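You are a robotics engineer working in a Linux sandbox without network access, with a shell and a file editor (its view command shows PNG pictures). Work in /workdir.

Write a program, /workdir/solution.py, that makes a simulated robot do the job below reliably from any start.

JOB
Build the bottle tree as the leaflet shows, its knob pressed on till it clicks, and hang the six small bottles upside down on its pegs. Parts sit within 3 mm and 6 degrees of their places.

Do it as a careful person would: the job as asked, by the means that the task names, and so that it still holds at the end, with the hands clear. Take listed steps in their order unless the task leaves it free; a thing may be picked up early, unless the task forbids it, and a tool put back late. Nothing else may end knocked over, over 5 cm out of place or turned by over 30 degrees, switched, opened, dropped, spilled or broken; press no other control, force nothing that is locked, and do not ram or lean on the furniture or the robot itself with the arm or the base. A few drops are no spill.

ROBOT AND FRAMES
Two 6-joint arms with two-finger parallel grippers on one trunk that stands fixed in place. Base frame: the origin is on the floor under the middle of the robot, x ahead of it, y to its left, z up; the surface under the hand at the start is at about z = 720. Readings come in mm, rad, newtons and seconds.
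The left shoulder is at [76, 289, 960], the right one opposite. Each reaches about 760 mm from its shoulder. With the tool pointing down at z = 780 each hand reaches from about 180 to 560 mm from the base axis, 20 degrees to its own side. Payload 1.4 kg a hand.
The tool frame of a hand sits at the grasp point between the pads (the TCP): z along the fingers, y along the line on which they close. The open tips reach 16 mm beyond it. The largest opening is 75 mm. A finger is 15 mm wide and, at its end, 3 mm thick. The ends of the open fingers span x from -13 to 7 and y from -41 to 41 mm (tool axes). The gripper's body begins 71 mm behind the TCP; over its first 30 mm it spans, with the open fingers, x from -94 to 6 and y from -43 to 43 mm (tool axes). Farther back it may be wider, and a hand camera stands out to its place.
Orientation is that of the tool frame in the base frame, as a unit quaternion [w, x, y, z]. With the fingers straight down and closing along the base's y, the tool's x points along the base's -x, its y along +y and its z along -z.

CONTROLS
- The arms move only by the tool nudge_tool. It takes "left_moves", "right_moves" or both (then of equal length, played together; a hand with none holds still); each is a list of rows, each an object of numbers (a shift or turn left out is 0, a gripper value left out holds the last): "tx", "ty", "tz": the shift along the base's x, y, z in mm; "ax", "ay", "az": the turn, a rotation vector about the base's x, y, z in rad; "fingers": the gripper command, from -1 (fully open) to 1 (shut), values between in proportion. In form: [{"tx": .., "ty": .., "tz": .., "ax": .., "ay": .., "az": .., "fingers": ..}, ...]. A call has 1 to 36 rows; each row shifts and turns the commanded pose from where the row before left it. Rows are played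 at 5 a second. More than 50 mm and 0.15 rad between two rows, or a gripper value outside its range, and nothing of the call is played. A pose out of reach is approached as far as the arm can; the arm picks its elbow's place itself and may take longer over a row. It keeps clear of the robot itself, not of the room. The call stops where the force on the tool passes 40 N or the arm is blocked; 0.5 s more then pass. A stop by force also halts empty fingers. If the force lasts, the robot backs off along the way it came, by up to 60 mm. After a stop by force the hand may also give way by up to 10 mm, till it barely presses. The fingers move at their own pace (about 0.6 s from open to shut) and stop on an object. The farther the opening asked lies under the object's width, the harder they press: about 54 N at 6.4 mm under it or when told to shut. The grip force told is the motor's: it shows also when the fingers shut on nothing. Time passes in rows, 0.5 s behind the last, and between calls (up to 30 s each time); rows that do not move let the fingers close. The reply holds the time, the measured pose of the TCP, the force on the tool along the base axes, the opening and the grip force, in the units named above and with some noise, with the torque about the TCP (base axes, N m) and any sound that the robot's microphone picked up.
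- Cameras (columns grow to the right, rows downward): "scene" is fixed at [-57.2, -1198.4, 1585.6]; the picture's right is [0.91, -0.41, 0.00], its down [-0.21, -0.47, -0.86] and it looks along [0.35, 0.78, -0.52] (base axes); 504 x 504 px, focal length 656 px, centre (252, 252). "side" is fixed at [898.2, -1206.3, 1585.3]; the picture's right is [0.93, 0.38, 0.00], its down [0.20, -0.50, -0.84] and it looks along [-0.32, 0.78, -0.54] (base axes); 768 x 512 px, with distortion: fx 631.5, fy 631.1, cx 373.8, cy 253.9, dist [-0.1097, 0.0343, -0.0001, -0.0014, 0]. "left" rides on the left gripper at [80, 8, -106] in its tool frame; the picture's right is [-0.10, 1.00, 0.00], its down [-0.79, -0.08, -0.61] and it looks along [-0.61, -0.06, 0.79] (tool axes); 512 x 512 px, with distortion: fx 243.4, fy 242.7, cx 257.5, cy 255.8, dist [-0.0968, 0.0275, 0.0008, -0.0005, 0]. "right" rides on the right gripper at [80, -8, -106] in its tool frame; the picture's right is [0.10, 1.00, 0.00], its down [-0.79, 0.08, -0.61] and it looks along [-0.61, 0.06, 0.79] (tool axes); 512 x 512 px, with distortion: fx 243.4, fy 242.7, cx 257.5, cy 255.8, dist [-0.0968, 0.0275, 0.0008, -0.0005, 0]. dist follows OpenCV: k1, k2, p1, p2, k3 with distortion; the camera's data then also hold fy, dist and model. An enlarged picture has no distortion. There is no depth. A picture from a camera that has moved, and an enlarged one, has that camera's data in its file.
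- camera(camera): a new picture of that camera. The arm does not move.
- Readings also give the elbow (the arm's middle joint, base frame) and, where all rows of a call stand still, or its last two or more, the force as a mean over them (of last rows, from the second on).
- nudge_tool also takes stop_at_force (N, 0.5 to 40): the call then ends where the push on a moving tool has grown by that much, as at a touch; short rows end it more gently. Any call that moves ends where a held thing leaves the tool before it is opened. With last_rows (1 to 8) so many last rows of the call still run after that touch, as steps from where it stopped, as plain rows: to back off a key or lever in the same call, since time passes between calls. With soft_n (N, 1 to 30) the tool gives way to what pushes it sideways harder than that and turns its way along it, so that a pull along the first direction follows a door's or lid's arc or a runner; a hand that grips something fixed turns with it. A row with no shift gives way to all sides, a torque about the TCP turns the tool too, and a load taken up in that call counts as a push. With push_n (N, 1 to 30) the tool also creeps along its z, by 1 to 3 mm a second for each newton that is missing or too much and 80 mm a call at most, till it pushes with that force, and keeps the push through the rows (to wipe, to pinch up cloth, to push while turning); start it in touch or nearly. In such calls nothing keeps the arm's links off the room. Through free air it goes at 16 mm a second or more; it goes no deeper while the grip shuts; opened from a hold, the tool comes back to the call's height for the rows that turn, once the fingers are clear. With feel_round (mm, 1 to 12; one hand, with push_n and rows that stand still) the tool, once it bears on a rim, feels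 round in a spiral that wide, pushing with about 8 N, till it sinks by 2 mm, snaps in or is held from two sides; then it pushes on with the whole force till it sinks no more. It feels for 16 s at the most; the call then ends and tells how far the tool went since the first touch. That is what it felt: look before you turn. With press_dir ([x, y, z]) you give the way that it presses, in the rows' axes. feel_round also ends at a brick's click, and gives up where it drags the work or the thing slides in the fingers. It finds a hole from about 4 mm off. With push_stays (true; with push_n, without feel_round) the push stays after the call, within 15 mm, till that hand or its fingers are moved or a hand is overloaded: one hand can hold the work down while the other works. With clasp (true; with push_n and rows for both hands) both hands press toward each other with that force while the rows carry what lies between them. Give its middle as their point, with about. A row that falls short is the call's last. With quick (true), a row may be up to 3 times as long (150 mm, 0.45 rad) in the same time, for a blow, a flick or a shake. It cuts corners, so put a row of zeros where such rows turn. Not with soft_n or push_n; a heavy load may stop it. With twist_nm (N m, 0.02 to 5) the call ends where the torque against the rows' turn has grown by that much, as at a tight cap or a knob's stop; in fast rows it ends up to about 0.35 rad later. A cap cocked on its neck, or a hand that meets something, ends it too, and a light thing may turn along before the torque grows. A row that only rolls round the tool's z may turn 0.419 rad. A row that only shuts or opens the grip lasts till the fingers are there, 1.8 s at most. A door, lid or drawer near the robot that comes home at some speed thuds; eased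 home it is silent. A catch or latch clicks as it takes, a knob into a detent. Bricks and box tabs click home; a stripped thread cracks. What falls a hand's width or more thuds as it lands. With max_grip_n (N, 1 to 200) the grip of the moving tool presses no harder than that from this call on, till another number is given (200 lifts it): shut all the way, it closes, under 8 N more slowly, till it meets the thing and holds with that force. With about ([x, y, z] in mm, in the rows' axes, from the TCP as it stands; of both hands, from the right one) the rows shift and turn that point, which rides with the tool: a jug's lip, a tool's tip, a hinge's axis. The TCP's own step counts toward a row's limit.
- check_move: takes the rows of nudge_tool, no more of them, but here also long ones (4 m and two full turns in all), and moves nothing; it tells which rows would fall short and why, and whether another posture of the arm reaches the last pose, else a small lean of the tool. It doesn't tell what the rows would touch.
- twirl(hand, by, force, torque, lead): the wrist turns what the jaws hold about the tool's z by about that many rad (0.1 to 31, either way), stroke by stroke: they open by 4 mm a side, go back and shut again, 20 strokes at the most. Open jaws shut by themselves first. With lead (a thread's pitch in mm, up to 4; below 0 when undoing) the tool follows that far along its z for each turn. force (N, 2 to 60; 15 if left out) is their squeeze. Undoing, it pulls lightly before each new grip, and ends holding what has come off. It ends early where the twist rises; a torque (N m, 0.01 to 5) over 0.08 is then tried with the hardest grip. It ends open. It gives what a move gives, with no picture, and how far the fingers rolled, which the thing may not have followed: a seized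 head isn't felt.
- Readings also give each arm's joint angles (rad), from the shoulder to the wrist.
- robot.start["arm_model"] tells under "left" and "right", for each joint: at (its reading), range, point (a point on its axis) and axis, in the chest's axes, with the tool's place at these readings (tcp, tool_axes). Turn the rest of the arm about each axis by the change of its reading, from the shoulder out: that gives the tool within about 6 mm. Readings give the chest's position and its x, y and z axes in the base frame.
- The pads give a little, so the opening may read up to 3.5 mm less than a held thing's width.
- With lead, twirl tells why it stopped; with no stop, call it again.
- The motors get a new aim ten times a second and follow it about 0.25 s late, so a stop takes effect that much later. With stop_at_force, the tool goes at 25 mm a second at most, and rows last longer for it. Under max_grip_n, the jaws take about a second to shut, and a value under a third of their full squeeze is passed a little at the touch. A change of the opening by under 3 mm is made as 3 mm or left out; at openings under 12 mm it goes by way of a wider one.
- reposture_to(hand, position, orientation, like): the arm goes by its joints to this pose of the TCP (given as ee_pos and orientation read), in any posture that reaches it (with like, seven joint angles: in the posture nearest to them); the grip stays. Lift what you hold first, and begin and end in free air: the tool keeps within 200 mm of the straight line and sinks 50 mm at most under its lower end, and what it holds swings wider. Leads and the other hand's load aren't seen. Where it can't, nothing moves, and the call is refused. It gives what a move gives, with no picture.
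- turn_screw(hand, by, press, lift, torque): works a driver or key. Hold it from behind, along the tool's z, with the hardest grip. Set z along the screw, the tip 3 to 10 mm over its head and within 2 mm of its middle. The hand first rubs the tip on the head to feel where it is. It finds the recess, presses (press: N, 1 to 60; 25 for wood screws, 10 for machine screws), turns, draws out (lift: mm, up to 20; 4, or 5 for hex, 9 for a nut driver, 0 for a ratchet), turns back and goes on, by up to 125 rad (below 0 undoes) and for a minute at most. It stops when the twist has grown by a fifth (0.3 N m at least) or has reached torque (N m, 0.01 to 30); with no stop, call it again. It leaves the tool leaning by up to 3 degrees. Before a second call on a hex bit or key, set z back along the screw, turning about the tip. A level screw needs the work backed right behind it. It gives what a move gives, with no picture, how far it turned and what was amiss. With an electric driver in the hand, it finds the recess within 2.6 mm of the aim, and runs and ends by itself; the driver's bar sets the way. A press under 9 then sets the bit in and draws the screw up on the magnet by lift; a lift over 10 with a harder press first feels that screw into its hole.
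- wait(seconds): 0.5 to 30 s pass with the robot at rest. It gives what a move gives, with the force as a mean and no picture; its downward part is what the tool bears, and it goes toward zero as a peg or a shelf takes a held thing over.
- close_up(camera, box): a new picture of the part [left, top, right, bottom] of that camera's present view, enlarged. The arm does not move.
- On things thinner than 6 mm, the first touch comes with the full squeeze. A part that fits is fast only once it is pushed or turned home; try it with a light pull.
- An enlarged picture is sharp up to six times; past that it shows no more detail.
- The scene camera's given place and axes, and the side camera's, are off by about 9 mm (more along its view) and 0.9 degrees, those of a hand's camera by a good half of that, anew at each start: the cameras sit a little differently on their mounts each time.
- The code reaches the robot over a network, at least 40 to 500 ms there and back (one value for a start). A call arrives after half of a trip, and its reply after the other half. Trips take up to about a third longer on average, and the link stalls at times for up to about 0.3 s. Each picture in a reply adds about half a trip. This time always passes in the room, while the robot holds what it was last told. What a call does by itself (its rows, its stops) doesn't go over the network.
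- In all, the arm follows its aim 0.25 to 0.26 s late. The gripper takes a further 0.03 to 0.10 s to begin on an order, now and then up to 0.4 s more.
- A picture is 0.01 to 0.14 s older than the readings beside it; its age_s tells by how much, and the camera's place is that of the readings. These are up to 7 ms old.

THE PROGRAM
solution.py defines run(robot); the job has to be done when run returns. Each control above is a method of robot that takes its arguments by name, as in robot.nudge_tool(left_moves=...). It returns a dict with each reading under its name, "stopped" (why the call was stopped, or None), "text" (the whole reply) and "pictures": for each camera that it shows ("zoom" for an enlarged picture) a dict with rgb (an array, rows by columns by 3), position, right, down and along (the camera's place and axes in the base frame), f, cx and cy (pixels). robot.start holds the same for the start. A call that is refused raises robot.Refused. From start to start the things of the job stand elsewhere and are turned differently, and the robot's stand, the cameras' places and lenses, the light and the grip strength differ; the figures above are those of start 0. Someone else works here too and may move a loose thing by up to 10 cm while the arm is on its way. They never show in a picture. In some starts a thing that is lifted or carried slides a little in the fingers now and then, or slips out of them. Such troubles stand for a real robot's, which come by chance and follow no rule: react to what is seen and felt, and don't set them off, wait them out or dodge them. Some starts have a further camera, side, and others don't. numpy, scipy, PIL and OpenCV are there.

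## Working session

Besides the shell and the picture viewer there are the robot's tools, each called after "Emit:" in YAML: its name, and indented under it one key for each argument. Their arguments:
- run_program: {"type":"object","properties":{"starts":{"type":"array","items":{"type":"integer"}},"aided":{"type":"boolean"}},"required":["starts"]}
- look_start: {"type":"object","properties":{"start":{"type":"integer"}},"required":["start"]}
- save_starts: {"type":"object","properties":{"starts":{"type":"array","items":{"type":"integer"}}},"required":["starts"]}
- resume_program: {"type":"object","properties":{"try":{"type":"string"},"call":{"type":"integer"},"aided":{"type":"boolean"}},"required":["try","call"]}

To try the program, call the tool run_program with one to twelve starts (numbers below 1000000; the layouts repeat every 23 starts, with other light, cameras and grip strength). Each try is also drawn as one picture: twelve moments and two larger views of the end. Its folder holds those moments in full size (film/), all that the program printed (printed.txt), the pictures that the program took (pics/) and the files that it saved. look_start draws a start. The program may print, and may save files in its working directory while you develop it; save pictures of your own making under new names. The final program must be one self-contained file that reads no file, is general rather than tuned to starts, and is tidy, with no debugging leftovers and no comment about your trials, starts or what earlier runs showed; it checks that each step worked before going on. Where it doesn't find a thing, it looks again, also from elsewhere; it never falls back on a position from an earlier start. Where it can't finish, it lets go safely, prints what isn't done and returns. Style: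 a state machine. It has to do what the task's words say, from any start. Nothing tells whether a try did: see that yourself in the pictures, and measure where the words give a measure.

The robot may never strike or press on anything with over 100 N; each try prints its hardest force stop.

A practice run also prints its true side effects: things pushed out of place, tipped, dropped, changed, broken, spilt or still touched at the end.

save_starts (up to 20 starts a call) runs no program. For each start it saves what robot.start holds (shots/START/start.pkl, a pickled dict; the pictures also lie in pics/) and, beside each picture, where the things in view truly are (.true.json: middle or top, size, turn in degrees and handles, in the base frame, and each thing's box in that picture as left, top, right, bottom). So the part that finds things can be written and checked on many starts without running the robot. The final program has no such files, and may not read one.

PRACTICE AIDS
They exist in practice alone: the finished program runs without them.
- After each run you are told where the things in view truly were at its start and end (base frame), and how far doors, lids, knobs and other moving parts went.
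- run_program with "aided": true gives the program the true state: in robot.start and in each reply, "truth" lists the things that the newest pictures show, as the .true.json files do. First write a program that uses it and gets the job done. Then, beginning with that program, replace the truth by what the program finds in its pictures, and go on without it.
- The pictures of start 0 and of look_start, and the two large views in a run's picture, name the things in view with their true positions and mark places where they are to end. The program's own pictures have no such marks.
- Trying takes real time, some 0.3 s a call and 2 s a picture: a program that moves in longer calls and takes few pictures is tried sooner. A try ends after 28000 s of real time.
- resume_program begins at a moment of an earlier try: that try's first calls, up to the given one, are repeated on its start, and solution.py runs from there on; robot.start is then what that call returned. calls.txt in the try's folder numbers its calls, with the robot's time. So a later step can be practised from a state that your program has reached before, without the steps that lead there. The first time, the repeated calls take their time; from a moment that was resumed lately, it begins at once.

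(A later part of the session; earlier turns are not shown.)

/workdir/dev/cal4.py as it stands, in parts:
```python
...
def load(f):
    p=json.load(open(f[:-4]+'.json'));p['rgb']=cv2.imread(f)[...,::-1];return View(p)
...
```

Emit:
run_program:
  starts: [300,301,302,303,304,305,306,307]

```text
start 300: the program ran to its end; ended at 906 s after 679 calls; force stops 0; side effects: none; picture: runs/029_start300/film.png
truly, at the start (base frame, mm): bottle tree foot middle [547.0, -56.0, 785.0], turned 90.0 degrees; upper tier middle [639.0, 173.0, 768.0], turned 108.0 degrees; draining peg middle [465.0, 271.0, 785.0], turned -102.0 degrees; small sauce bottle middle [345.0, -59.0, 800.0], turned -162.0 degrees; draining peg middle [514.0, 261.0, 785.0], turned -102.0 degrees; small sauce bottle middle [399.0, -533.0, 800.0], turned 71.0 degrees; draining peg middle [455.0, 222.0, 785.0], turned -102.0 degrees; small sauce bottle middle [452.0, -385.0, 800.0], turned 167.0 degrees; draining peg middle [504.0, 212.0, 785.0], turned -102.0 degrees; small sauce bottle middle [430.0, -263.0, 800.0], turned 73.0 degrees; draining peg middle [445.0, 173.0, 785.0], turned -102.0 degrees; small sauce bottle middle [542.0, -286.0, 800.0], turned 50.0 degrees; draining peg middle [494.0, 163.0, 785.0], turned -102.0 degrees; small sauce bottle middle [599.0, -397.0, 800.0], turned 123.0 degrees; top knob middle [674.0, 311.0, 738.0], turned 89.0 degrees; peg holder middle [480.0, 217.0, 740.0], turned -102.0 degrees
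truly, at the end (base frame, mm): bottle tree foot middle [521.0, -48.0, 785.0], turned -17.0 degrees; upper tier middle [524.0, -37.0, 878.0], turned -16.0 degrees; small sauce bottle middle [622.0, -25.0, 853.0], turned -103.0 degrees; small sauce bottle middle [549.0, 51.0, 956.0], turned -42.0 degrees; small sauce bottle middle [591.0, -124.0, 956.0], turned -118.0 degrees; small sauce bottle middle [450.0, 28.0, 853.0], turned 24.0 degrees; small sauce bottle middle [490.0, -147.0, 853.0], turned 157.0 degrees; small sauce bottle middle [420.0, -73.0, 955.0], turned -73.0 degrees; top knob middle [521.0, -48.0, 933.0], turned -32.0 degrees; peg holder middle [482.0, 216.0, 740.0], turned -102.0 degrees
The bottle tree is built and the six bottles hang on it.

start 301: the program ran to its end; ended at 1134 s after 711 calls; force stops 0; side effects: none; picture: runs/029_start301/film.png
truly, at the start (base frame, mm): bottle tree foot middle [586.0, -46.0, 785.0], turned 168.0 degrees; upper tier middle [365.0, -33.0, 768.0], turned 102.0 degrees; draining peg middle [472.0, 308.0, 785.0], turned -103.0 degrees; small sauce bottle middle [484.0, -313.0, 800.0], turned 109.0 degrees; draining peg middle [521.0, 297.0, 785.0], turned -103.0 degrees; small sauce bottle middle [456.0, -589.0, 800.0], turned 156.0 degrees; draining peg middle [460.0, 260.0, 785.0], turned -103.0 degrees; small sauce bottle middle [685.0, -328.0, 800.0], turned 96.0 degrees; draining peg middle [509.0, 248.0, 785.0], turned -103.0 degrees; small sauce bottle middle [624.0, -432.0, 800.0], turned 141.0 degrees; draining peg middle [449.0, 211.0, 785.0], turned -103.0 degrees; small sauce bottle middle [493.0, -415.0, 800.0], turned -84.0 degrees; draining peg middle [497.0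, 199.0, 785.0], turned -103.0 degrees; small sauce bottle middle [365.0, -470.0, 800.0], turned -11.0 degrees; top knob middle [665.0, 277.0, 738.0], turned -75.0 degrees; peg holder middle [485.0, 254.0, 740.0], turned -103.0 degrees
truly, at the end (base frame, mm): bottle tree foot middle [514.0, -39.0, 785.0], turned -16.0 degrees; upper tier middle [521.0, -47.0, 878.0], turned -135.0 degrees; small sauce bottle middle [484.0, -139.0, 853.0], turned 77.0 degrees; small sauce bottle middle [540.0, 60.0, 956.0], turned -93.0 degrees; small sauce bottle middle [614.0, -14.0, 853.0], turned -23.0 degrees; small sauce bottle middle [442.0, 36.0, 853.0], turned 150.0 degrees; small sauce bottle middle [413.0, -65.0, 956.0], turned 143.0 degrees; small sauce bottle middle [587.0, -113.0, 955.0], turned 19.0 degrees; top knob middle [514.0, -39.0, 933.0], turned 105.0 degrees; peg holder middle [485.0, 253.0, 740.0], turned -103.0 degrees
The bottle tree is built and the six bottles hang on it.

start 302: the program ran to its end; ended at 975 s after 755 calls; force stops 0; side effects: none; picture: runs/029_start302/film.png
truly, at the start (base frame, mm): bottle tree foot middle [486.0, -38.0, 785.0], turned -76.0 degrees; upper tier middle [511.0, 234.0, 768.0], turned 91.0 degrees; draining peg middle [314.0, 294.0, 785.0], turned -74.0 degrees; small sauce bottle middle [689.0, -48.0, 800.0], turned 110.0 degrees; draining peg middle [363.0, 308.0, 785.0], turned -74.0 degrees; small sauce bottle middle [514.0, -353.0, 800.0], turned -100.0 degrees; draining peg middle [328.0, 246.0, 785.0], turned -74.0 degrees; small sauce bottle middle [445.0, -242.0, 800.0], turned -170.0 degrees; draining peg middle [376.0, 260.0, 785.0], turned -74.0 degrees; small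 sauce bottle middle [606.0, -252.0, 800.0], turned 68.0 degrees; draining peg middle [341.0, 198.0, 785.0], turned -74.0 degrees; small sauce bottle middle [702.0, -352.0, 800.0], turned 122.0 degrees; draining peg middle [389.0, 211.0, 785.0], turned -74.0 degrees; small sauce bottle middle [573.0, -487.0, 800.0], turned 158.0 degrees; top knob middle [537.0, 426.0, 738.0], turned -136.0 degrees; peg holder middle [352.0, 253.0, 740.0], turned -74.0 degrees
truly, at the end (base frame, mm): bottle tree foot middle [491.0, -39.0, 785.0], turned 95.0 degrees; upper tier middle [497.0, -48.0, 878.0], turned -145.0 degrees; small sauce bottle middle [447.0, -133.0, 853.0], turned -82.0 degrees; small sauce bottle middle [549.0, -124.0, 956.0], turned 21.0 degrees; small sauce bottle middle [594.0, -30.0, 853.0], turned -103.0 degrees; small sauce bottle middle [432.0, 46.0, 853.0], turned 42.0 degrees; small sauce bottle middle [388.0, -48.0, 956.0], turned -44.0 degrees; small sauce bottle middle [534.0, 52.0, 957.0], turned 167.0 degrees; top knob middle [491.0, -39.0, 933.0], turned -12.0 degrees; peg holder middle [351.0, 251.0, 740.0], turned -75.0 degrees
The bottle tree is built and the six bottles hang on it.

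start 303: the program ran to its end; ended at 986 s after 666 calls; force stops 0; side effects: none; picture: runs/029_start303/film.png
truly, at the start (base frame, mm): bottle tree foot middle [453.0, -14.0, 785.0], turned -179.0 degrees; upper tier middle [487.0, 266.0, 768.0], turned 165.0 degrees; draining peg middle [306.0, 266.0, 785.0], turned -95.0 degrees; small sauce bottle middle [466.0, -332.0, 800.0], turned -110.0 degrees; draining peg middle [356.0, 261.0, 785.0], turned -95.0 degrees; small sauce bottle middle [765.0, -338.0, 800.0], turned 100.0 degrees; draining peg middle [301.0, 216.0, 785.0], turned -95.0 degrees; small sauce bottle middle [382.0, -416.0, 800.0], turned -43.0 degrees; draining peg middle [351.0, 211.0, 785.0], turned -95.0 degrees; small sauce bottle middle [588.0, -209.0, 800.0], turned 56.0 degrees; draining peg middle [297.0, 166.0, 785.0], turned -95.0 degrees; small sauce bottle middle [740.0, -215.0, 800.0], turned -85.0 degrees; draining peg middle [347.0, 161.0, 785.0], turned -95.0 degrees; small sauce bottle middle [486.0, -470.0, 800.0], turned 96.0 degrees; top knob middle [532.0, 381.0, 738.0], turned 101.0 degrees; peg holder middle [326.0, 213.0, 740.0], turned -95.0 degrees
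truly, at the end (base frame, mm): bottle tree foot middle [465.0, -27.0, 785.0], turned -31.0 degrees; upper tier middle [470.0, -17.0, 878.0], turned -31.0 degrees; small sauce bottle middle [361.0, -25.0, 955.0], turned -113.0 degrees; small sauce bottle middle [414.0, 64.0, 853.0], turned 12.0 degrees; small sauce bottle middle [515.0, -117.0, 955.0], turned -48.0 degrees; small sauce bottle middle [411.0, -116.0, 853.0], turned 139.0 degrees; small sauce bottle middle [568.0, -28.0, 853.0], turned -148.0 degrees; small sauce bottle middle [518.0, 61.0, 956.0], turned -180.0 degrees; top knob middle [465.0, -27.0, 933.0], turned -169.0 degrees; peg holder middle [327.0, 213.0, 740.0], turned -95.0 degrees
The bottle tree is built and the six bottles hang on it.

start 304: the program ran to its end; ended at 1057 s after 689 calls; force stops 0; side effects: none; picture: runs/029_start304/film.png
truly, at the start (base frame, mm): bottle tree foot middle [427.0, 4.0, 785.0], turned -105.0 degrees; upper tier middle [523.0, 480.0, 768.0], turned -37.0 degrees; draining peg middle [465.0, 330.0, 785.0], turned -94.0 degrees; small sauce bottle middle [756.0, 5.0, 800.0], turned -163.0 degrees; draining peg middle [515.0, 327.0, 785.0], turned -94.0 degrees; small sauce bottle middle [572.0, -244.0, 800.0], turned 0.0 degrees; draining peg middle [462.0, 280.0, 785.0], turned -94.0 degrees; small sauce bottle middle [697.0, -210.0, 800.0], turned 130.0 degrees; draining peg middle [512.0, 277.0, 785.0], turned -94.0 degrees; small sauce bottle middle [441.0, -259.0, 800.0], turned 14.0 degrees; draining peg middle [459.0, 230.0, 785.0], turned -94.0 degrees; small sauce bottle middle [685.0, -420.0, 800.0], turned -83.0 degrees; draining peg middle [509.0, 227.0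, 785.0], turned -94.0 degrees; small sauce bottle middle [545.0, -389.0, 800.0], turned -107.0 degrees; top knob middle [398.0, 482.0, 738.0], turned -113.0 degrees; peg holder middle [487.0, 278.0, 740.0], turned -94.0 degrees
truly, at the end (base frame, mm): bottle tree foot middle [424.0, -13.0, 785.0], turned 90.0 degrees; upper tier middle [413.0, -13.0, 878.0], turned 90.0 degrees; small sauce bottle middle [477.0, 75.0, 955.0], turned -163.0 degrees; small sauce bottle middle [527.0, -12.0, 853.0], turned -66.0 degrees; small sauce bottle middle [373.0, -104.0, 853.0], turned 94.0 degrees; small sauce bottle middle [371.0, 76.0, 853.0], turned 1.0 degrees; small sauce bottle middle [475.0, -103.0, 956.0], turned -45.0 degrees; small sauce bottle middle [320.0, -13.0, 955.0], turned -161.0 degrees; top knob middle [424.0, -14.0, 933.0], turned 6.0 degrees; peg holder middle [488.0, 278.0, 740.0], turned -93.0 degrees
The bottle tree is built and the six bottles hang on it.

start 305: the program ran to its end; ended at 896 s after 686 calls; force stops 0; side effects: none; picture: runs/029_start305/film.png
truly, at the start (base frame, mm): bottle tree foot middle [501.0, 58.0, 785.0], turned 87.0 degrees; upper tier middle [581.0, 341.0, 768.0], turned -8.0 degrees; draining peg middle [399.0, 347.0, 785.0], turned -71.0 degrees; small sauce bottle middle [497.0, -144.0, 800.0], turned -127.0 degrees; draining peg middle [447.0, 363.0, 785.0], turned -71.0 degrees; small sauce bottle middle [510.0, -298.0, 800.0], turned -24.0 degrees; draining peg middle [415.0, 300.0, 785.0], turned -71.0 degrees; small sauce bottle middle [691.0, -73.0, 800.0], turned 151.0 degrees; draining peg middle [463.0, 316.0, 785.0], turned -71.0 degrees; small sauce bottle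 middle [522.0, -405.0, 800.0], turned 79.0 degrees; draining peg middle [431.0, 252.0, 785.0], turned -71.0 degrees; small sauce bottle middle [420.0, -413.0, 800.0], turned -111.0 degrees; draining peg middle [479.0, 268.0, 785.0], turned -71.0 degrees; small sauce bottle middle [684.0, -288.0, 800.0], turned 50.0 degrees; top knob middle [494.0, 512.0, 738.0], turned -105.0 degrees; peg holder middle [439.0, 308.0, 740.0], turned -71.0 degrees
truly, at the end (base frame, mm): bottle tree foot middle [495.0, 31.0, 785.0], turned -23.0 degrees; upper tier middle [502.0, 23.0, 878.0], turned -143.0 degrees; small sauce bottle middle [597.0, 45.0, 853.0], turned -94.0 degrees; small sauce bottle middle [392.0, 19.0, 955.0], turned 151.0 degrees; small sauce bottle middle [455.0, -65.0, 853.0], turned 103.0 degrees; small sauce bottle middle [558.0, -50.0, 956.0], turned -23.0 degrees; small sauce bottle middle [535.0, 125.0, 957.0], turned 117.0 degrees; small sauce bottle middle [432.0, 113.0, 853.0], turned 46.0 degrees; top knob middle [495.0, 31.0, 933.0], turned 82.0 degrees; peg holder middle [440.0, 308.0, 740.0], turned -71.0 degrees
The bottle tree is built and the six bottles hang on it.

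start 306: the program ran to its end; ended at 786 s after 630 calls; force stops 0; side effects: none; picture: runs/029_start306/film.png
truly, at the start (base frame, mm): bottle tree foot middle [470.0, -71.0, 785.0], turned -74.0 degrees; upper tier middle [379.0, 384.0, 768.0], turned 93.0 degrees; draining peg middle [342.0, 263.0, 785.0], turned -111.0 degrees; small sauce bottle middle [485.0, -379.0, 800.0], turned 113.0 degrees; draining peg middle [389.0, 245.0, 785.0], turned -111.0 degrees; small sauce bottle middle [375.0, -481.0, 800.0], turned 78.0 degrees; draining peg middle [324.0, 216.0, 785.0], turned -111.0 degrees; small sauce bottle middle [576.0, -449.0, 800.0], turned -94.0 degrees; draining peg middle [371.0, 198.0, 785.0], turned -111.0 degrees; small sauce bottle middle [679.0, -94.0, 800.0], turned -112.0 degrees; draining peg middle [306.0, 169.0, 785.0], turned -111.0 degrees; small sauce bottle middle [636.0, -300.0, 800.0], turned 98.0 degrees; draining peg middle [353.0, 151.0, 785.0], turned -111.0 degrees; small sauce bottle middle [464.0, -297.0, 800.0], turned -160.0 degrees; top knob middle [621.0, 335.0, 738.0], turned 11.0 degrees; peg holder middle [347.0, 207.0, 740.0], turned -111.0 degrees
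truly, at the end (base frame, mm): bottle tree foot middle [480.0, -79.0, 785.0], turned 21.0 degrees; upper tier middle [473.0, -88.0, 878.0], turned 143.0 degrees; draining peg middle [454.0, -18.0, 920.0], turned -15.0 degrees; small sauce bottle middle [485.0, -379.0, 800.0], turned 113.0 degrees; small sauce bottle middle [375.0, -481.0, 800.0], turned 78.0 degrees; draining peg middle [547.0, -87.0, 920.0], turned -99.0 degrees; small sauce bottle middle [576.0, -449.0, 800.0], turned -94.0 degrees; small sauce bottle middle [378.0, -63.0, 854.0], turned -84.0 degrees; draining peg middle [439.0, -133.0, 919.0], turned -14.0 degrees; small sauce bottle middle [488.0, 156.0, 800.0], turned 162.0 degrees; draining peg middle [522.0, -27.0, 817.0], turned -63.0 degrees; small sauce bottle middle [517.0, -176.0, 853.0], turned -179.0 degrees; top knob middle [480.0, -79.0, 933.0], turned 64.0 degrees; peg holder middle [349.0, 206.0, 740.0], turned -112.0 degrees
Not done: the lower bottles, the upper bottles; the peg is not where it was.

start 307: the program ran to its end; ended at 1029 s after 663 calls; force stops 0; side effects: none; picture: runs/029_start307/film.png
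truly, at the start (base frame, mm): bottle tree foot middle [537.0, -128.0, 785.0], turned -93.0 degrees; upper tier middle [613.0, 333.0, 768.0], turned 11.0 degrees; draining peg middle [448.0, 193.0, 785.0], turned -121.0 degrees; small sauce bottle middle [498.0, -357.0, 800.0], turned 171.0 degrees; draining peg middle [491.0, 167.0, 785.0], turned -121.0 degrees; small sauce bottle middle [488.0, -513.0, 800.0], turned 96.0 degrees; draining peg middle [423.0, 150.0, 785.0], turned -121.0 degrees; small sauce bottle middle [412.0, -607.0, 800.0], turned -74.0 degrees; draining peg middle [466.0, 124.0, 785.0], turned -121.0 degrees; small sauce bottle middle [650.0, -345.0, 800.0], turned 139.0 degrees; draining peg middle [397.0, 107.0, 785.0], turned -121.0 degrees; small sauce bottle middle [592.0, -573.0, 800.0], turned 115.0 degrees; draining peg middle [440.0, 81.0, 785.0], turned -121.0 degrees; small sauce bottle middle [398.0, -507.0, 800.0], turned 71.0 degrees; top knob middle [601.0, 116.0, 738.0], turned -1.0 degrees; peg holder middle [444.0, 137.0, 740.0], turned -121.0 degrees
truly, at the end (base frame, mm): bottle tree foot middle [511.0, -113.0, 785.0], turned -136.0 degrees; upper tier middle [514.0, -102.0, 878.0], turned -16.0 degrees; small sauce bottle middle [439.0, -38.0, 853.0], turned 88.0 degrees; small sauce bottle middle [483.0, -212.0, 853.0], turned -153.0 degrees; small sauce bottle middle [538.0, -14.0, 957.0], turned 60.0 degrees; small sauce bottle middle [611.0, -87.0, 853.0], turned 109.0 degrees; small sauce bottle middle [410.0, -137.0, 955.0], turned -85.0 degrees; small sauce bottle middle [583.0, -186.0, 956.0], turned -61.0 degrees; top knob middle [511.0, -112.0, 933.0], turned -16.0 degrees; peg holder middle [445.0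, 137.0, 740.0], turned -120.0 degrees
The bottle tree is built and the six bottles hang on it.
```

View /workdir/runs/029_start306/film.png

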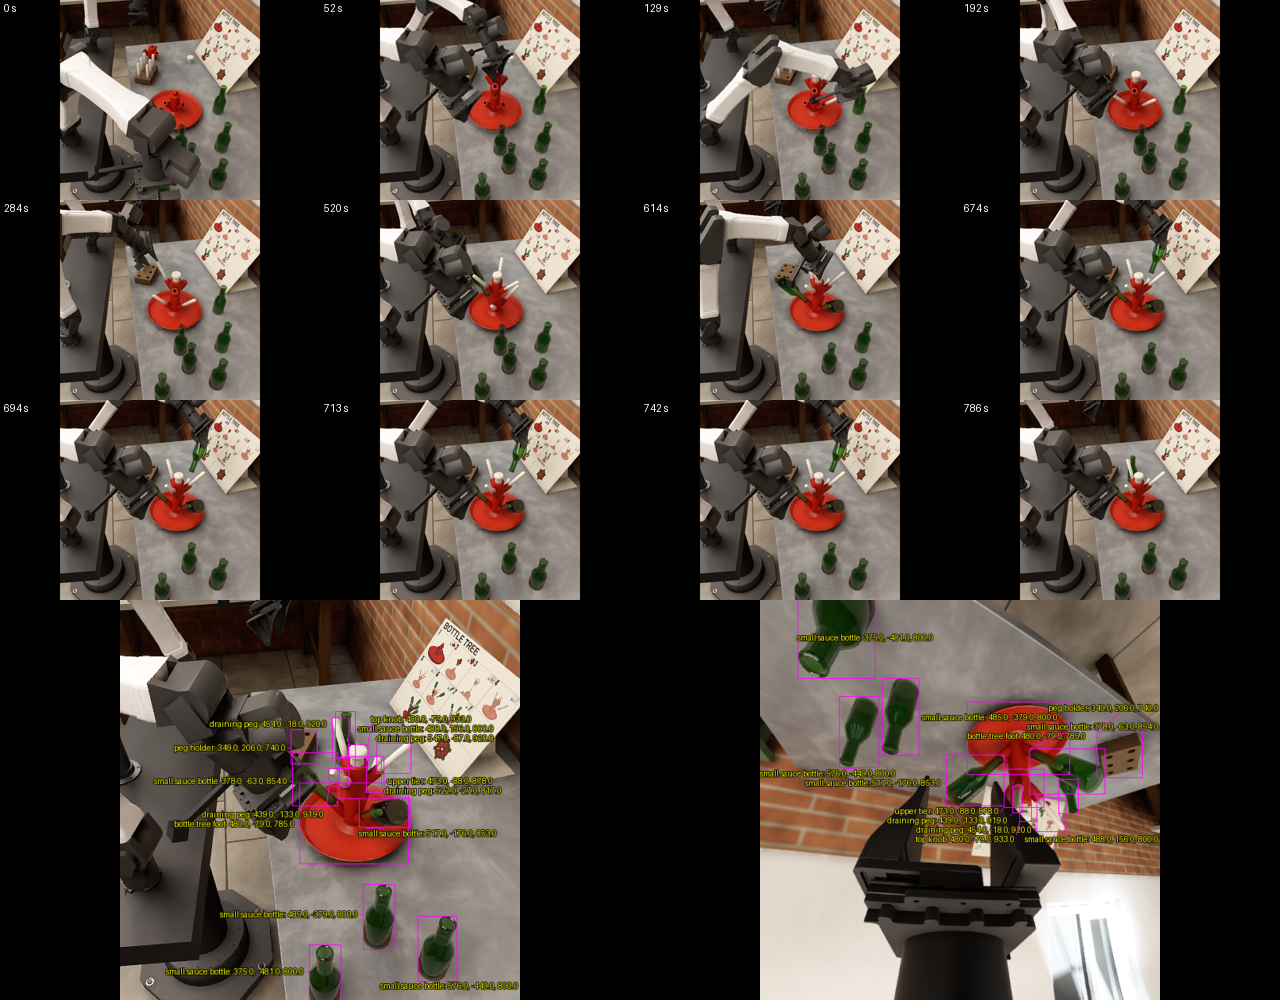

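```bash
cd /workdir; ls runs/029_start306 ; ls runs/029_start306/pics | wc -l; ls runs/029_start306/pics | tail -30; tail -130 runs/029_start306/calls.txt | cut -c1-170
```

```text
calls.txt
film
film.png
pics
printed.txt
solution.py
632
637_side.json
637_side.png
638_left.json
638_left.png
639_right.json
639_right.png
641_left.json
641_left.png
642_scene.json
642_scene.png
643_right.json
643_right.png
644_left.json
644_left.png
645_side.json
645_side.png
647_zoom.json
647_zoom.png
648_zoom.json
648_zoom.png
649_zoom.json
649_zoom.png
650_zoom.json
650_zoom.png
654_right.json
654_right.png
656_zoom.json
656_zoom.png
663_right.json
663_right.png
501 680.3 s nudge_tool
502 680.5 s camera
503 680.7 s camera
504 681.0 s camera
505 681.2 s camera
506 683.6 s nudge_tool
507 683.8 s camera
508 684.0 s camera
509 684.3 s camera
510 684.5 s camera
511 684.7 s camera
512 686.9 s nudge_tool
513 687.1 s close_up
514 687.3 s close_up
515 687.5 s close_up
516 687.7 s close_up
517 690.0 s nudge_tool
518 690.1 s camera
519 690.3 s camera
520 690.5 s camera
521 690.8 s camera
522 693.0 s nudge_tool
523 693.2 s camera
524 693.5 s camera
525 693.8 s camera
526 694.0 s camera
527 694.2 s camera
528 696.4 s nudge_tool
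529 696.5 s close_up
530 696.8 s close_up
531 697.0 s close_up
532 697.3 s close_up
533 699.5 s nudge_tool
534 699.6 s camera
535 699.9 s camera
536 700.1 s camera
537 700.4 s camera
538 702.8 s nudge_tool
539 702.9 s camera
540 703.2 s camera
541 703.5 s camera
542 703.7 s camera
543 704.0 s camera
544 706.2 s nudge_tool
545 706.4 s close_up
546 706.6 s close_up
547 706.8 s close_up
548 707.0 s close_up
549 709.1 s nudge_tool
550 709.2 s camera
551 709.4 s camera
552 709.6 s camera
553 709.9 s camera
554 712.3 s nudge_tool
555 712.4 s camera
556 712.7 s camera
557 713.0 s camera
558 713.3 s camera
559 713.5 s camera
560 715.7 s nudge_tool
561 715.9 s close_up
562 716.1 s close_up
563 716.3 s close_up
564 716.7 s close_up
565 718.9 s nudge_tool
566 719.0 s camera
567 719.2 s camera
568 719.5 s camera
569 719.7 s camera
570 721.9 s nudge_tool
571 722.1 s camera
572 722.4 s camera
573 722.6 s camera
574 722.9 s camera
575 723.1 s camera
576 725.4 s nudge_tool
577 725.5 s close_up
578 725.8 s close_up
579 726.0 s close_up
580 726.2 s close_up
581 728.4 s nudge_tool
582 728.6 s camera
583 728.8 s camera
584 729.0 s camera
585 729.2 s camera
586 731.7 s nudge_tool
587 731.9 s camera
588 732.2 s camera
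589 732.4 s camera
590 732.6 s camera
591 732.9 s camera
592 735.1 s nudge_tool
593 735.2 s close_up
594 735.5 s close_up
595 735.7 s close_up
596 735.9 s close_up
597 738.2 s nudge_tool
598 738.3 s camera
599 738.5 s camera
600 738.8 s camera
601 739.0 s camera
602 741.4 s nudge_tool
603 741.5 s camera
604 741.8 s camera
605 742.0 s camera
606 742.3 s camera
607 742.5 s camera
608 744.7 s nudge_tool
609 744.9 s close_up
610 745.1 s close_up
611 745.3 s close_up
612 745.6 s close_up
613 747.8 s nudge_tool
614 751.8 s nudge_tool
615 756.3 s nudge_tool
616 756.5 s camera
617 758.7 s nudge_tool
618 758.9 s close_up
619 760.2 s nudge_tool
620 761.3 s nudge_tool
621 762.3 s nudge_tool
622 764.4 s nudge_tool
623 768.9 s nudge_tool
624 773.6 s nudge_tool
625 773.8 s camera
626 777.1 s nudge_tool
627 778.3 s nudge_tool
628 779.3 s nudge_tool
629 781.4 s nudge_tool
630 785.9 s nudge_tool
```

```bash
cd /workdir && ls runs/029_start306/pics | grep zoom.png | tail -34 | tr '\n' ' '; python - <<'E'
from PIL import Image
import json
ims=[]
for n in (647,648,649,650):
    im=Image.open(f'runs/029_start306/pics/{n}_zoom.png').convert('RGB'); print(n, im.size, json.load(open(f'runs/029_start306/pics/{n}_zoom.json')))
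    ims.append(im.resize((600,600)))
W=Image.new('RGB',(1200,1200))
for i,im in enumerate(ims): W.paste(im,(600*(i%2),600*(i//2)))
W.save('tmp/v2.png')
E
sed -n 1,60p src/5_eyes.py; sed -n 86,200p src/5_eyes.py
```

```text
522_zoom.png 535_zoom.png 536_zoom.png 537_zoom.png 538_zoom.png 551_zoom.png 552_zoom.png 553_zoom.png 554_zoom.png 567_zoom.png 568_zoom.png 569_zoom.png 570_zoom.png 583_zoom.png 584_zoom.png 585_zoom.png 586_zoom.png 599_zoom.png 600_zoom.png 601_zoom.png 602_zoom.png 615_zoom.png 616_zoom.png 617_zoom.png 618_zoom.png 631_zoom.png 632_zoom.png 633_zoom.png 634_zoom.png 647_zoom.png 648_zoom.png 649_zoom.png 650_zoom.png 656_zoom.png 647 (512, 512) {'position': [196.7, -384.3, 1071.5], 'right': [-0.4361, 0.8984, -0.0502], 'down': [0.3143, 0.2043, 0.927], 'along': [0.8432, 0.3885, -0.3715], 'f': 1410.7, 'cx': -211.9, 'cy': 240.0, 'age_s': 0.079}
648 (504, 504) {'position': [342.7, -789.4, 1500.5], 'right': [0.9967, -0.081, 0.0], 'down': [-0.0558, -0.6862, -0.7253], 'along': [0.0588, 0.7229, -0.6884], 'f': 3377.4, 'cx': -186.0, 'cy': 612.0, 'age_s': 0.08}
649 (768, 512) {'position': [-672.3, 1309.2, 2272.3], 'right': [-0.7561, -0.6545, 0.0], 'down': [-0.415, 0.4794, -0.7733], 'along': [0.5061, -0.5847, -0.634], 'f': 3796.0, 'cx': 487.9, 'cy': 348.6, 'age_s': 0.076}
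650 (512, 512) {'position': [467.0, 94.6, 999.2], 'right': [0.1151, 0.8492, -0.5153], 'down': [0.2039, 0.4876, 0.8489], 'along': [0.9721, -0.2029, -0.117], 'f': 820.5, 'cx': 336.3, 'cy': 941.8, 'age_s': 0.076}
HAND_CAMERA_DOUBT = spread(2.5, 2.5, 6.5, 0.007, 0.007, 0.005)
FIXED_CAMERA_DOUBT = spread(5, 5, 12, 0.012, 0.012, 0.01)
NEST_DOUBT = spread(0.3, 0.3, 0.3, 0.005, 0.005, 0.001)
GOOD_FIT, FAIR_FIT, POOR_FIT, NO_FIT = 0.7, 0.55, 0.45, 0.3
NO_TRIAL = (0, None, [])
LOW, WORK_MIDDLE, WORK_HALF = 45.0, (490, 0, TABLE), (190, 520, 1)
HIDEOUTS = {(TIER, FOOT): [*(spin(2, np.arange(7) * 52 * DEG)[:, :3, 0] * 80 + TRAY_FLOOR * UP), COLUMN_TOP * UP],
            (KNOB, TIER): [TIER_TOP * UP], (KNOB, HOLDER): [(-33, 0, 38), (33, 0, 38)],
            (PEG, HOLDER): [(-33, 0, 38), (33, 0, 38)]}


def table_doubt(shape, T, across, yaw):
    """Doubt about a thing that rests on the table at T, in its own frame."""
    upright = T[2, 2] > 0.99
    give = (0.2, 0.001) if upright else (2.0, 0.06)
    to_body = adjoint(pose(T[:3, :3].T, shape.middle * (0, 0, 1)))
    turn = yaw if shape.period or not upright else 0.001
    return to_body @ spread(across, across, give[0], give[1], give[1], turn) @ to_body.T


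def grip_doubt(part, slide, turn):
    """Doubt about a part between the pads, in its own frame: it can slide and turn in their plane."""
    to_part = adjoint(inverse(part.local))
    return to_part @ spread(slide, slide / 12, slide, turn / 12, turn, turn / 12) @ to_part.T


def is_hung(body):
    """Hung bottles show through one another, so they make poor landmarks."""
    return body.shape is BOTTLE and isinstance(body.parent, Body)


def has_colour(shape, share):
    """Thin pegs blur into what is behind them, and the white knob looks grey in a shadow."""
    return share > {PEG: -1, KNOB: 0.15}.get(shape, 0.4)


class Eyes:
    """Takes pictures and keeps the belief in line with them."""

    def __init__(self, robot, arms):
        self.robot, self.arms, self.belief = robot, arms, arms.belief
        self.cameras, self.mounts, self.wide = {}, {}, {}
        for name, picture in robot.start['pictures'].items():
            if name in SIDE:
                self.mounts[name] = inverse(read_pose(name, robot.start)) @ picture_pose(picture)
                self.cameras[name] = self.belief.add(None, self.mounts[name], HAND_CAMERA_DOUBT, name)
            else:
                self.cameras[name] = self.belief.add(None, picture_pose(picture), FIXED_CAMERA_DOUBT)
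            self.wide[name] = View(name, picture, arms.postures())
        self.fixed = [name for name in self.cameras if name not in SIDE]

    def view_of(self, name, picture):
        """A hand's picture is also the newest reading of its arm, which goes on settling after a move."""
        if name in SIDE:
            self.arms[name].read(picture_pose(picture) @ inverse(self.mounts[name]))
        return View(name, picture, self.arms.postures(), self.wide[name].grey)

    def picture(self, name):
        return self.view_of(name, self.robot.camera(camera=name)['pictures'][name])


    def sight(self, view, body):
        """The view, where it should show a thing, and what may hide that."""
        self.belief.visit(view.postures)
        return view, self.belief.relation(self.cameras[view.camera], body)[0], self.blockers(view, body)

    def match_body(self, view, body, extra=0):
        _, T, blockers = self.sight(view, body)
        return match(view, body.shape, T, self.belief.doubt(self.cameras[view.camera], body) + extra, blockers)

    def take_in(self, view, body, fit):
        self.belief.fuse(self.cameras[view.camera], body, fit.T, fit.information, fit.pull)

    def match_fingers(self, view):
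        """The open fingers in a hand's own picture tell how its camera sits."""
        camera = self.cameras[view.camera]
        fit = match(view, OPEN_FINGERS, inverse(camera.local), self.belief.doubt(camera, view.camera), [])
        if fit and fit.quality > GOOD_FIT:
            self.belief.fuse(camera, view.camera, fit.T, fit.information, fit.pull)

    def wander(self, body):
        """How a thing may have moved a little without the robot's knowing."""
        if body.parent is None:
            return table_doubt(body.shape, body.local, 9, 0.08)
        return grip_doubt(body, 6, 0.1) if body.parent in SIDE else spread(0.5, 0.5, 8, 0.015, 0.015, 0.015)

    def observe(self, view, bodies, restless=()):
        """Corrects the belief by a picture; tells for each body that is in view whether it was there.

        A restless body that does not fit where it is believed to be is sought around that place.
        Whether it has moved or the camera is off is left for other cameras to tell.
        """
        result = {}
        for body in bodies if view else ():
            fit = self.match_body(view, body)
            if fit is None:
                continue
            if body in restless and (fit.quality < 0.85 or fit.surprise > 16):
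                moved = self.match_body(view, body, self.wander(body))
                if moved and moved.quality > POOR_FIT + 0.15 and (
                        moved.quality - fit.quality + 0.006 * (fit.surprise - moved.surprise) > 0.12):
                    self.belief.loosen(body, self.wander(body))
                    if view.camera in SIDE:
                        self.belief.slacken(view.camera)
                    fit = moved
            if fit.quality > POOR_FIT and fit.surprise < 45:
                self.take_in(view, body, fit)
                body.misses = 0
            elif fit.weight > 25 and (fit.quality < NO_FIT or body.shape is not PEG):
                body.misses += 1
            result[body] = fit
        self.arms.report()
        return result

    def look(self, camera, *bodies):
        """A whole picture, in which the loose things and these may have moved."""
        things = [body for body in self.belief.things() if body in bodies or not is_hung(body)]
        restless = [body for body in things if body.parent is None or (body in bodies and body.parent not in SIDE)]
        return self.observe(self.picture(camera), things, restless)

    def look_closely(self, camera, body, margin, bodies):
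        ends = carry(self.belief.pose(body), [(0, 0, 0), 2 * body.shape.middle * UP])
        return self.observe(self.close_up(camera, ends, margin), bodies)

    def all_round(self):
        return [self.picture(camera) for camera in self.cameras]

    def drop_blind(self, views):
        """A fixed camera that shows none of the known things has something in its way."""
        for view in [view for view in views if view.camera in self.fixed]:
            qualities = [fit.quality for body in self.belief.things() if (fit := self.match_body(view, body))]
            if len(qualities) > 3 and max(qualities) < NO_FIT:
                self.fixed.remove(view.camera)
                del self.cameras[view.camera]
        self.arms.report()

    def unexplained(self, view, colour):
        """The view's pose, and a mask of its pixels that show neither the robot nor a known thing.

        What is low and of another colour does not count, since a part can lie on it.
        """
        self.belief.visit(view.postures)
        T, blockers = self.belief.pose(self.cameras[view.camera]), self.blockers(view)
        columns, rows = view.size // 4
        cells = np.mgrid[:rows, :columns].reshape(2, -1).T[:, ::-1]
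        rays = view.rays((cells + 0.5) * view.size / (columns, rows) - 0.5)
        low = rays * (TABLE + LOW - T[2, 3]) / np.minimum(rays @ T[2, :3], -0.01)[:, None]
        free = ~(hidden(low, blockers) | hidden(5000 * rays, coloured(blockers, colour))).reshape(rows, columns)
        free = cv2.resize(free.astype(np.float32), tuple(int(side) for side in view.size))
        return view, T, cv2.erode(free, np.ones((3, 3)))

    def is_free(self, shape, T, but, share):
        """Whether the known things leave room there for that share of the shape's thickness."""
        others = [carry_solids(self.belief.pose(body), body.shape.solids)
                  for body in self.belief.things() if body is not but]
        middles, halves = shape.solids[:, :3], shape.solids[:, 3:6] * shape.solids[:, 8:]
        core = carry(T, np.vstack([middles - 0.7 * halves, middles, middles + 0.7 * halves]))
        return not others or distances(core, np.vstack(others)).min() > share * shape.solids[:, 6].min()

    def best_yaw(self, shape, fits):
        """The turn about z that explains the fitted views best."""
        yaws = np.arange(-shape.period / 2, shape.period / 2, 5 * DEG)
        scores = np.zeros(len(yaws))
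        for view, fit, blockers in fits:
            outlines = [Outline(view, shape, fit.T @ spin(2, yaw), blockers) for yaw in yaws]
            scores += [line.count and line.scores(np.zeros((1, 6)), 1)[0] * fit.weight for line in outlines]
        return yaws[scores.argmax()]

    def fits(self, body, views):
        return [(view, fit, self.blockers(view, body)) for view in views if (fit := self.match_body(view, body))]

    @staticmethod
    def agreement(fits):
        """Quality and colour of the fits in several views, taken together."""
        weights = np.array([min(fit.weight, 60) for _, fit, _ in fits] + [8])
```

View /workdir/tmp/v2.png

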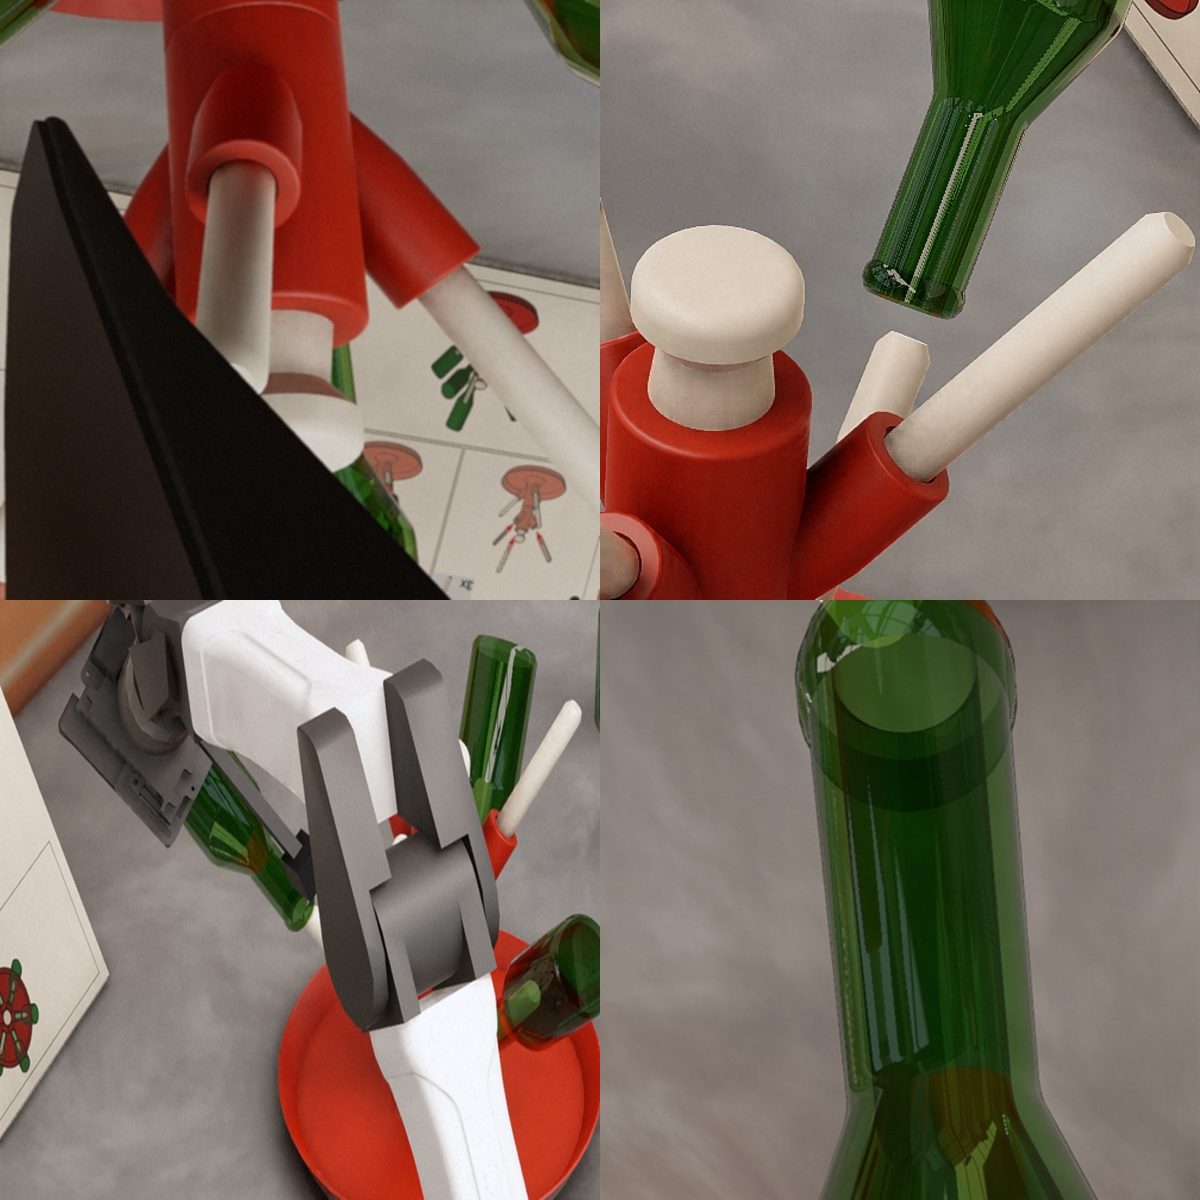

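```bash
cd /workdir && sed -n 200,260p src/5_eyes.py; grep -n "class Hold" -A75 src/7_planner.py src/2_shapes.py | cut -d- -f3- | head -130; cat dev/v1.py; cat dev/replay.py
```

```text
        weights = np.array([min(fit.weight, 60) for _, fit, _ in fits] + [8])
        return weights @ ([(fit.quality, fit.colour) for _, fit, _ in fits] + [(0, 0)]) / weights.sum()

    def settle(self, body, views, boldness=1):
        """If two or more views agree that a thing is a little way off, believes it to be there."""
        before, doubt = body.local, self.wander(body)
        quality = self.agreement(fits := self.fits(body, views))[0]
        if len(fits) > 1 and min(fit.quality - fit.surprise / 200 for _, fit, _ in fits) < 0.8:
            self.shuffle(body, views, doubt * boldness ** 2)
            fits = self.fits(body, views)
            if self.agreement(fits)[0] > quality + 0.05 and sum(fit.quality > FAIR_FIT for _, fit, _ in fits) > 1:
                self.belief.loosen(body, doubt / 16)
            else:
                body.local = before
        self.arms.report()

    def shuffle(self, body, views, doubt):
        """Moves a thing, within the doubt, to where it fits all the views best."""
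        sights = [self.sight(view, body) for view in views]
        body.local = body.local @ pose_of_step(search_widely(body.shape, doubt, sights))

    def confirm(self, body, views, lenient):
        """Whether the views show a thing about where it is believed to be; None if they cannot see there."""
        for boldness in (1, 3) if body.parent in SIDE else (1,):
            self.settle(body, views, boldness)
        quality, colour = self.agreement(fits := self.fits(body, views))
        if body.shape is BOTTLE and body.parent:
            seen = any(fit.quality > (FAIR_FIT if lenient else GOOD_FIT) and fit.colour > 0.2 for _, fit, _ in fits)
        else:
            faint = lenient or (body.shape is PEG and body.parent)
            seen = quality > (NO_FIT if faint else POOR_FIT) and has_colour(body.shape, colour + 0.1)
        for view in views if seen and not is_hung(body) else ():
            self.observe(view, [body])
        self.arms.report()
        return seen if fits else None

    def find(self, body, views, nests, may_lie):
        """Seeks a thing in what the views show besides the known things.

        nests: places for it in other things; may_lie: whether it can have fallen.
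        """
        belief = self.belief
        riders = [rider for rider in belief.riders(body) if rider is not body]
        before = body.parent, body.local, body.known
        for absent in (body, *riders):
            absent.known = False
        best = NO_TRIAL
        for trial in self.trials(body, views, nests, may_lie):
            best = max(best, trial, key=lambda option: option[0])
            if best[0] > GOOD_FIT - 0.05:
                break
        found = best[0] > FAIR_FIT
        if found:
            belief.put(body, *best[1])
            for view in best[2]:
                self.observe(view, [body])
        else:
            belief.put(body, *before[:2], NEST_DOUBT)
            body.known = before[2]
        for rider in riders:
            rider.known = True
src/7_planner.py:4:class Hold:
    """A way to hold a part: the tool's pose in the part's frame, but for the part's symmetry.

    In a tight one the open fingers may bear on the floor, so that they sink to their place as they close.
    """
    grasp: np.ndarray
    width: float
    opening: float
    cost: float = 0.0
    tight: bool = False

    def lifted(self, tool):
        return tool @ shift(z=-BACK_OFF) if self.tight else shift(z=LIFT) @ tool


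def grasp_at(height, lean, ahead=0.0, roll=0.0):
    """The part's axis runs so far ahead of the TCP, lean degrees from the fingers toward the camera."""
    return shift(z=height) @ spin(2, roll * DEG) @ spin(1, -lean * DEG) @ shift(z=-ahead)


@dataclass(eq=False)
class Kind:
    """How a part is handled.

    standing, fallen, fitting: the holds for taking it as it stands or lies, and for setting it in.
    tip: its frame that goes ahead, along -z; depth: how far it goes on; stays: from how far on
    it stays there by itself; slump: how it sinks when let go.
    forces: the N that are tried in turn to press it home; twist: how far it is turned to and fro meanwhile.
    play: how far off it may sit across and along its seat, and by what tilt and turn.
    """
    shape: Shape
    mass: float
    standing: list
    fallen: list
    fitting: list
    tip: np.ndarray
    depth: float
    stays: float
    slump: np.ndarray
    forces: tuple
    twist: float
    play: tuple

    @property
    def spins(self):
        return spin(2, np.arange(0, 2 * np.pi - 0.01, self.shape.period or 15 * DEG))

    @property
    def rests(self):
        """The ways in which it can rest on the table, the best first."""
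        return [HERE] * (self.shape is not PEG) + self.shape.falls

    @property
    def resting(self):
        """The holds that go with the best of them."""
        return self.fallen if self.shape is PEG else self.standing

    def makeshifts(self, random):
        """Holds on any stem and from any side, for a part that has fallen into a narrow place."""
        solids = self.shape.solids
        for stem in random.choice(solids[solids[:, 8] >= 7], 9600 // len(self.spins)):
            radius, half = stem[6], stem[8]
            frame = shift(*stem[:3]) @ spin(2, np.arctan2(stem[4], stem[3])) @ spin(1, np.arccos(stem[5]))
            grasp = frame @ grasp_at(*random.uniform((3 - half, -180, 8, 0), (half - 3, 180, 8, 360)))
            fingers = carry_balls(grasp, hand_balls(2 * radius))
            if (distances(fingers[:, :3], solids) - fingers[:, 3]).min() > -1:
                apart = abs((grasp - self.fitting[0].grasp)[2] @ (0, 0, -BACK_OFF, 1))
                yield Hold(grasp, 2 * radius, 2.2 * radius + 9, 8 - apart / 50, tight=True)


FROM_ABOVE = ((-160, 0), (-175, 0), (-145, 0.3), (-130, 0.8), (-115, 2))
FROM_THE_SIDE = (65, -65, 90, -90, 115, -115)
BY_THE_TOP = [Hold(grasp_at(80, lean, 8, roll), 48, 63, cost)
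              for lean, cost in FROM_ABOVE for roll in (0, -10, 10, 50, 60, 70)]
BY_THE_HEAD = [Hold(grasp_at(28, lean, 3), 40, 64, cost) for lean, cost in FROM_ABOVE]
BY_THE_END = [Hold(grasp_at(90, lean), 15, 39, cost) for lean, cost in ((-150, 0), (-135, 0), (-120, 0.8))]
from replay import *
quiet()
run,n=sys.argv[1],int(sys.argv[2])
old=Job.look_at_entry;got=[]
def f(s,all_round=False):
    v=old(s,all_round);got[:]=[cv2.resize(overlay(s.eyes,x),(560,560)) for x in v];print([(x.camera,[(round(f.quality,2),round(f.weight)) for _,f,_ in s.eyes.fits(s.target(),[x])]) for x in v]);return v
Job.look_at_entry=f
J,r=job_at(run,n-1,go=False);r.until=n;st=getattr(J,J.debug_state)
try:
    while 1: st=J.step(st)
except Done: pass
cv2.imwrite('/workdir/tmp/v1.png',np.vstack([np.hstack(got[:2]),np.hstack(got[2:4])]))
import load
exec(compile(open('/workdir/src/debug.py').read(),'/workdir/src/debug.py','exec'),load.__dict__)
load.OVERLAYS=False
from load import *
_LOG,_G=load._LOG,load._G
_LOG[0]=sys.stdout
def quiet(on=True): _LOG[0]=open(os.devnull,'w') if on else sys.stdout
class Done(Exception): pass
def replies(run):
    R=pickle.load(open(f'/workdir/runs/{run}/replies.pkl','rb'))
    files=[f for f in sorted(glob.glob(f'/workdir/runs/{run}/pics/*.png'),key=lambda f:int(os.path.basename(f).split('_')[0])) if not os.path.basename(f).startswith('000')]
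    ns=[n for n in sorted(R) if n and isinstance(R[n],dict) and R[n]['pictures']]
    for n,f in zip(ns[::-1],files[::-1]): R[n]['file']=f
    return R
def raw(R,n): return cv2.imread(R[n]['file'])
def pic(R,n):
    (k,p),=R[n]['pictures'].items();return {**p,'rgb':raw(R,n)[...,::-1].copy()}
class Replay:
    class Refused(Exception): pass
    def __init__(s,run,n=0,until=10**6): s.R=replies(run);s.n=n;s.start=s.R[0];s.until=until;s.truth=None
    def __getattr__(s,name):
        def call(**kw):
            if s.n>=s.until or s.n+1 not in s.R: raise Done
            s.n+=1;r=s.R[s.n]
            if isinstance(r,tuple): raise s.Refused(r[1])
            if r['call'][0]!=name: print('diverged at',s.n,name,r['call'][0]);raise Done
            if r['pictures']: r={**r,'pictures':{k:pic(s.R,s.n) for k in r['pictures']}};s.truth=r.get('truth')
            return r
        return call
def snaps(run): return sorted(int(os.path.basename(f)[:-4]) for f in glob.glob(f'/workdir/runs/{run}/snap/*.pkl'))
def job_at(run,n,go=True):
    """the job right before call n+1"""
    k=max(s for s in snaps(run) if s<=n);r=Replay(run,k,n);J=load_job(f'/workdir/runs/{run}/snap/{k:03d}.pkl',r)
    st=getattr(J,J.debug_state)
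    try:
        while st and go and k<n: st=J.step(st) if hasattr(J,'step') else st()
    except Done: pass
    return J,r
```

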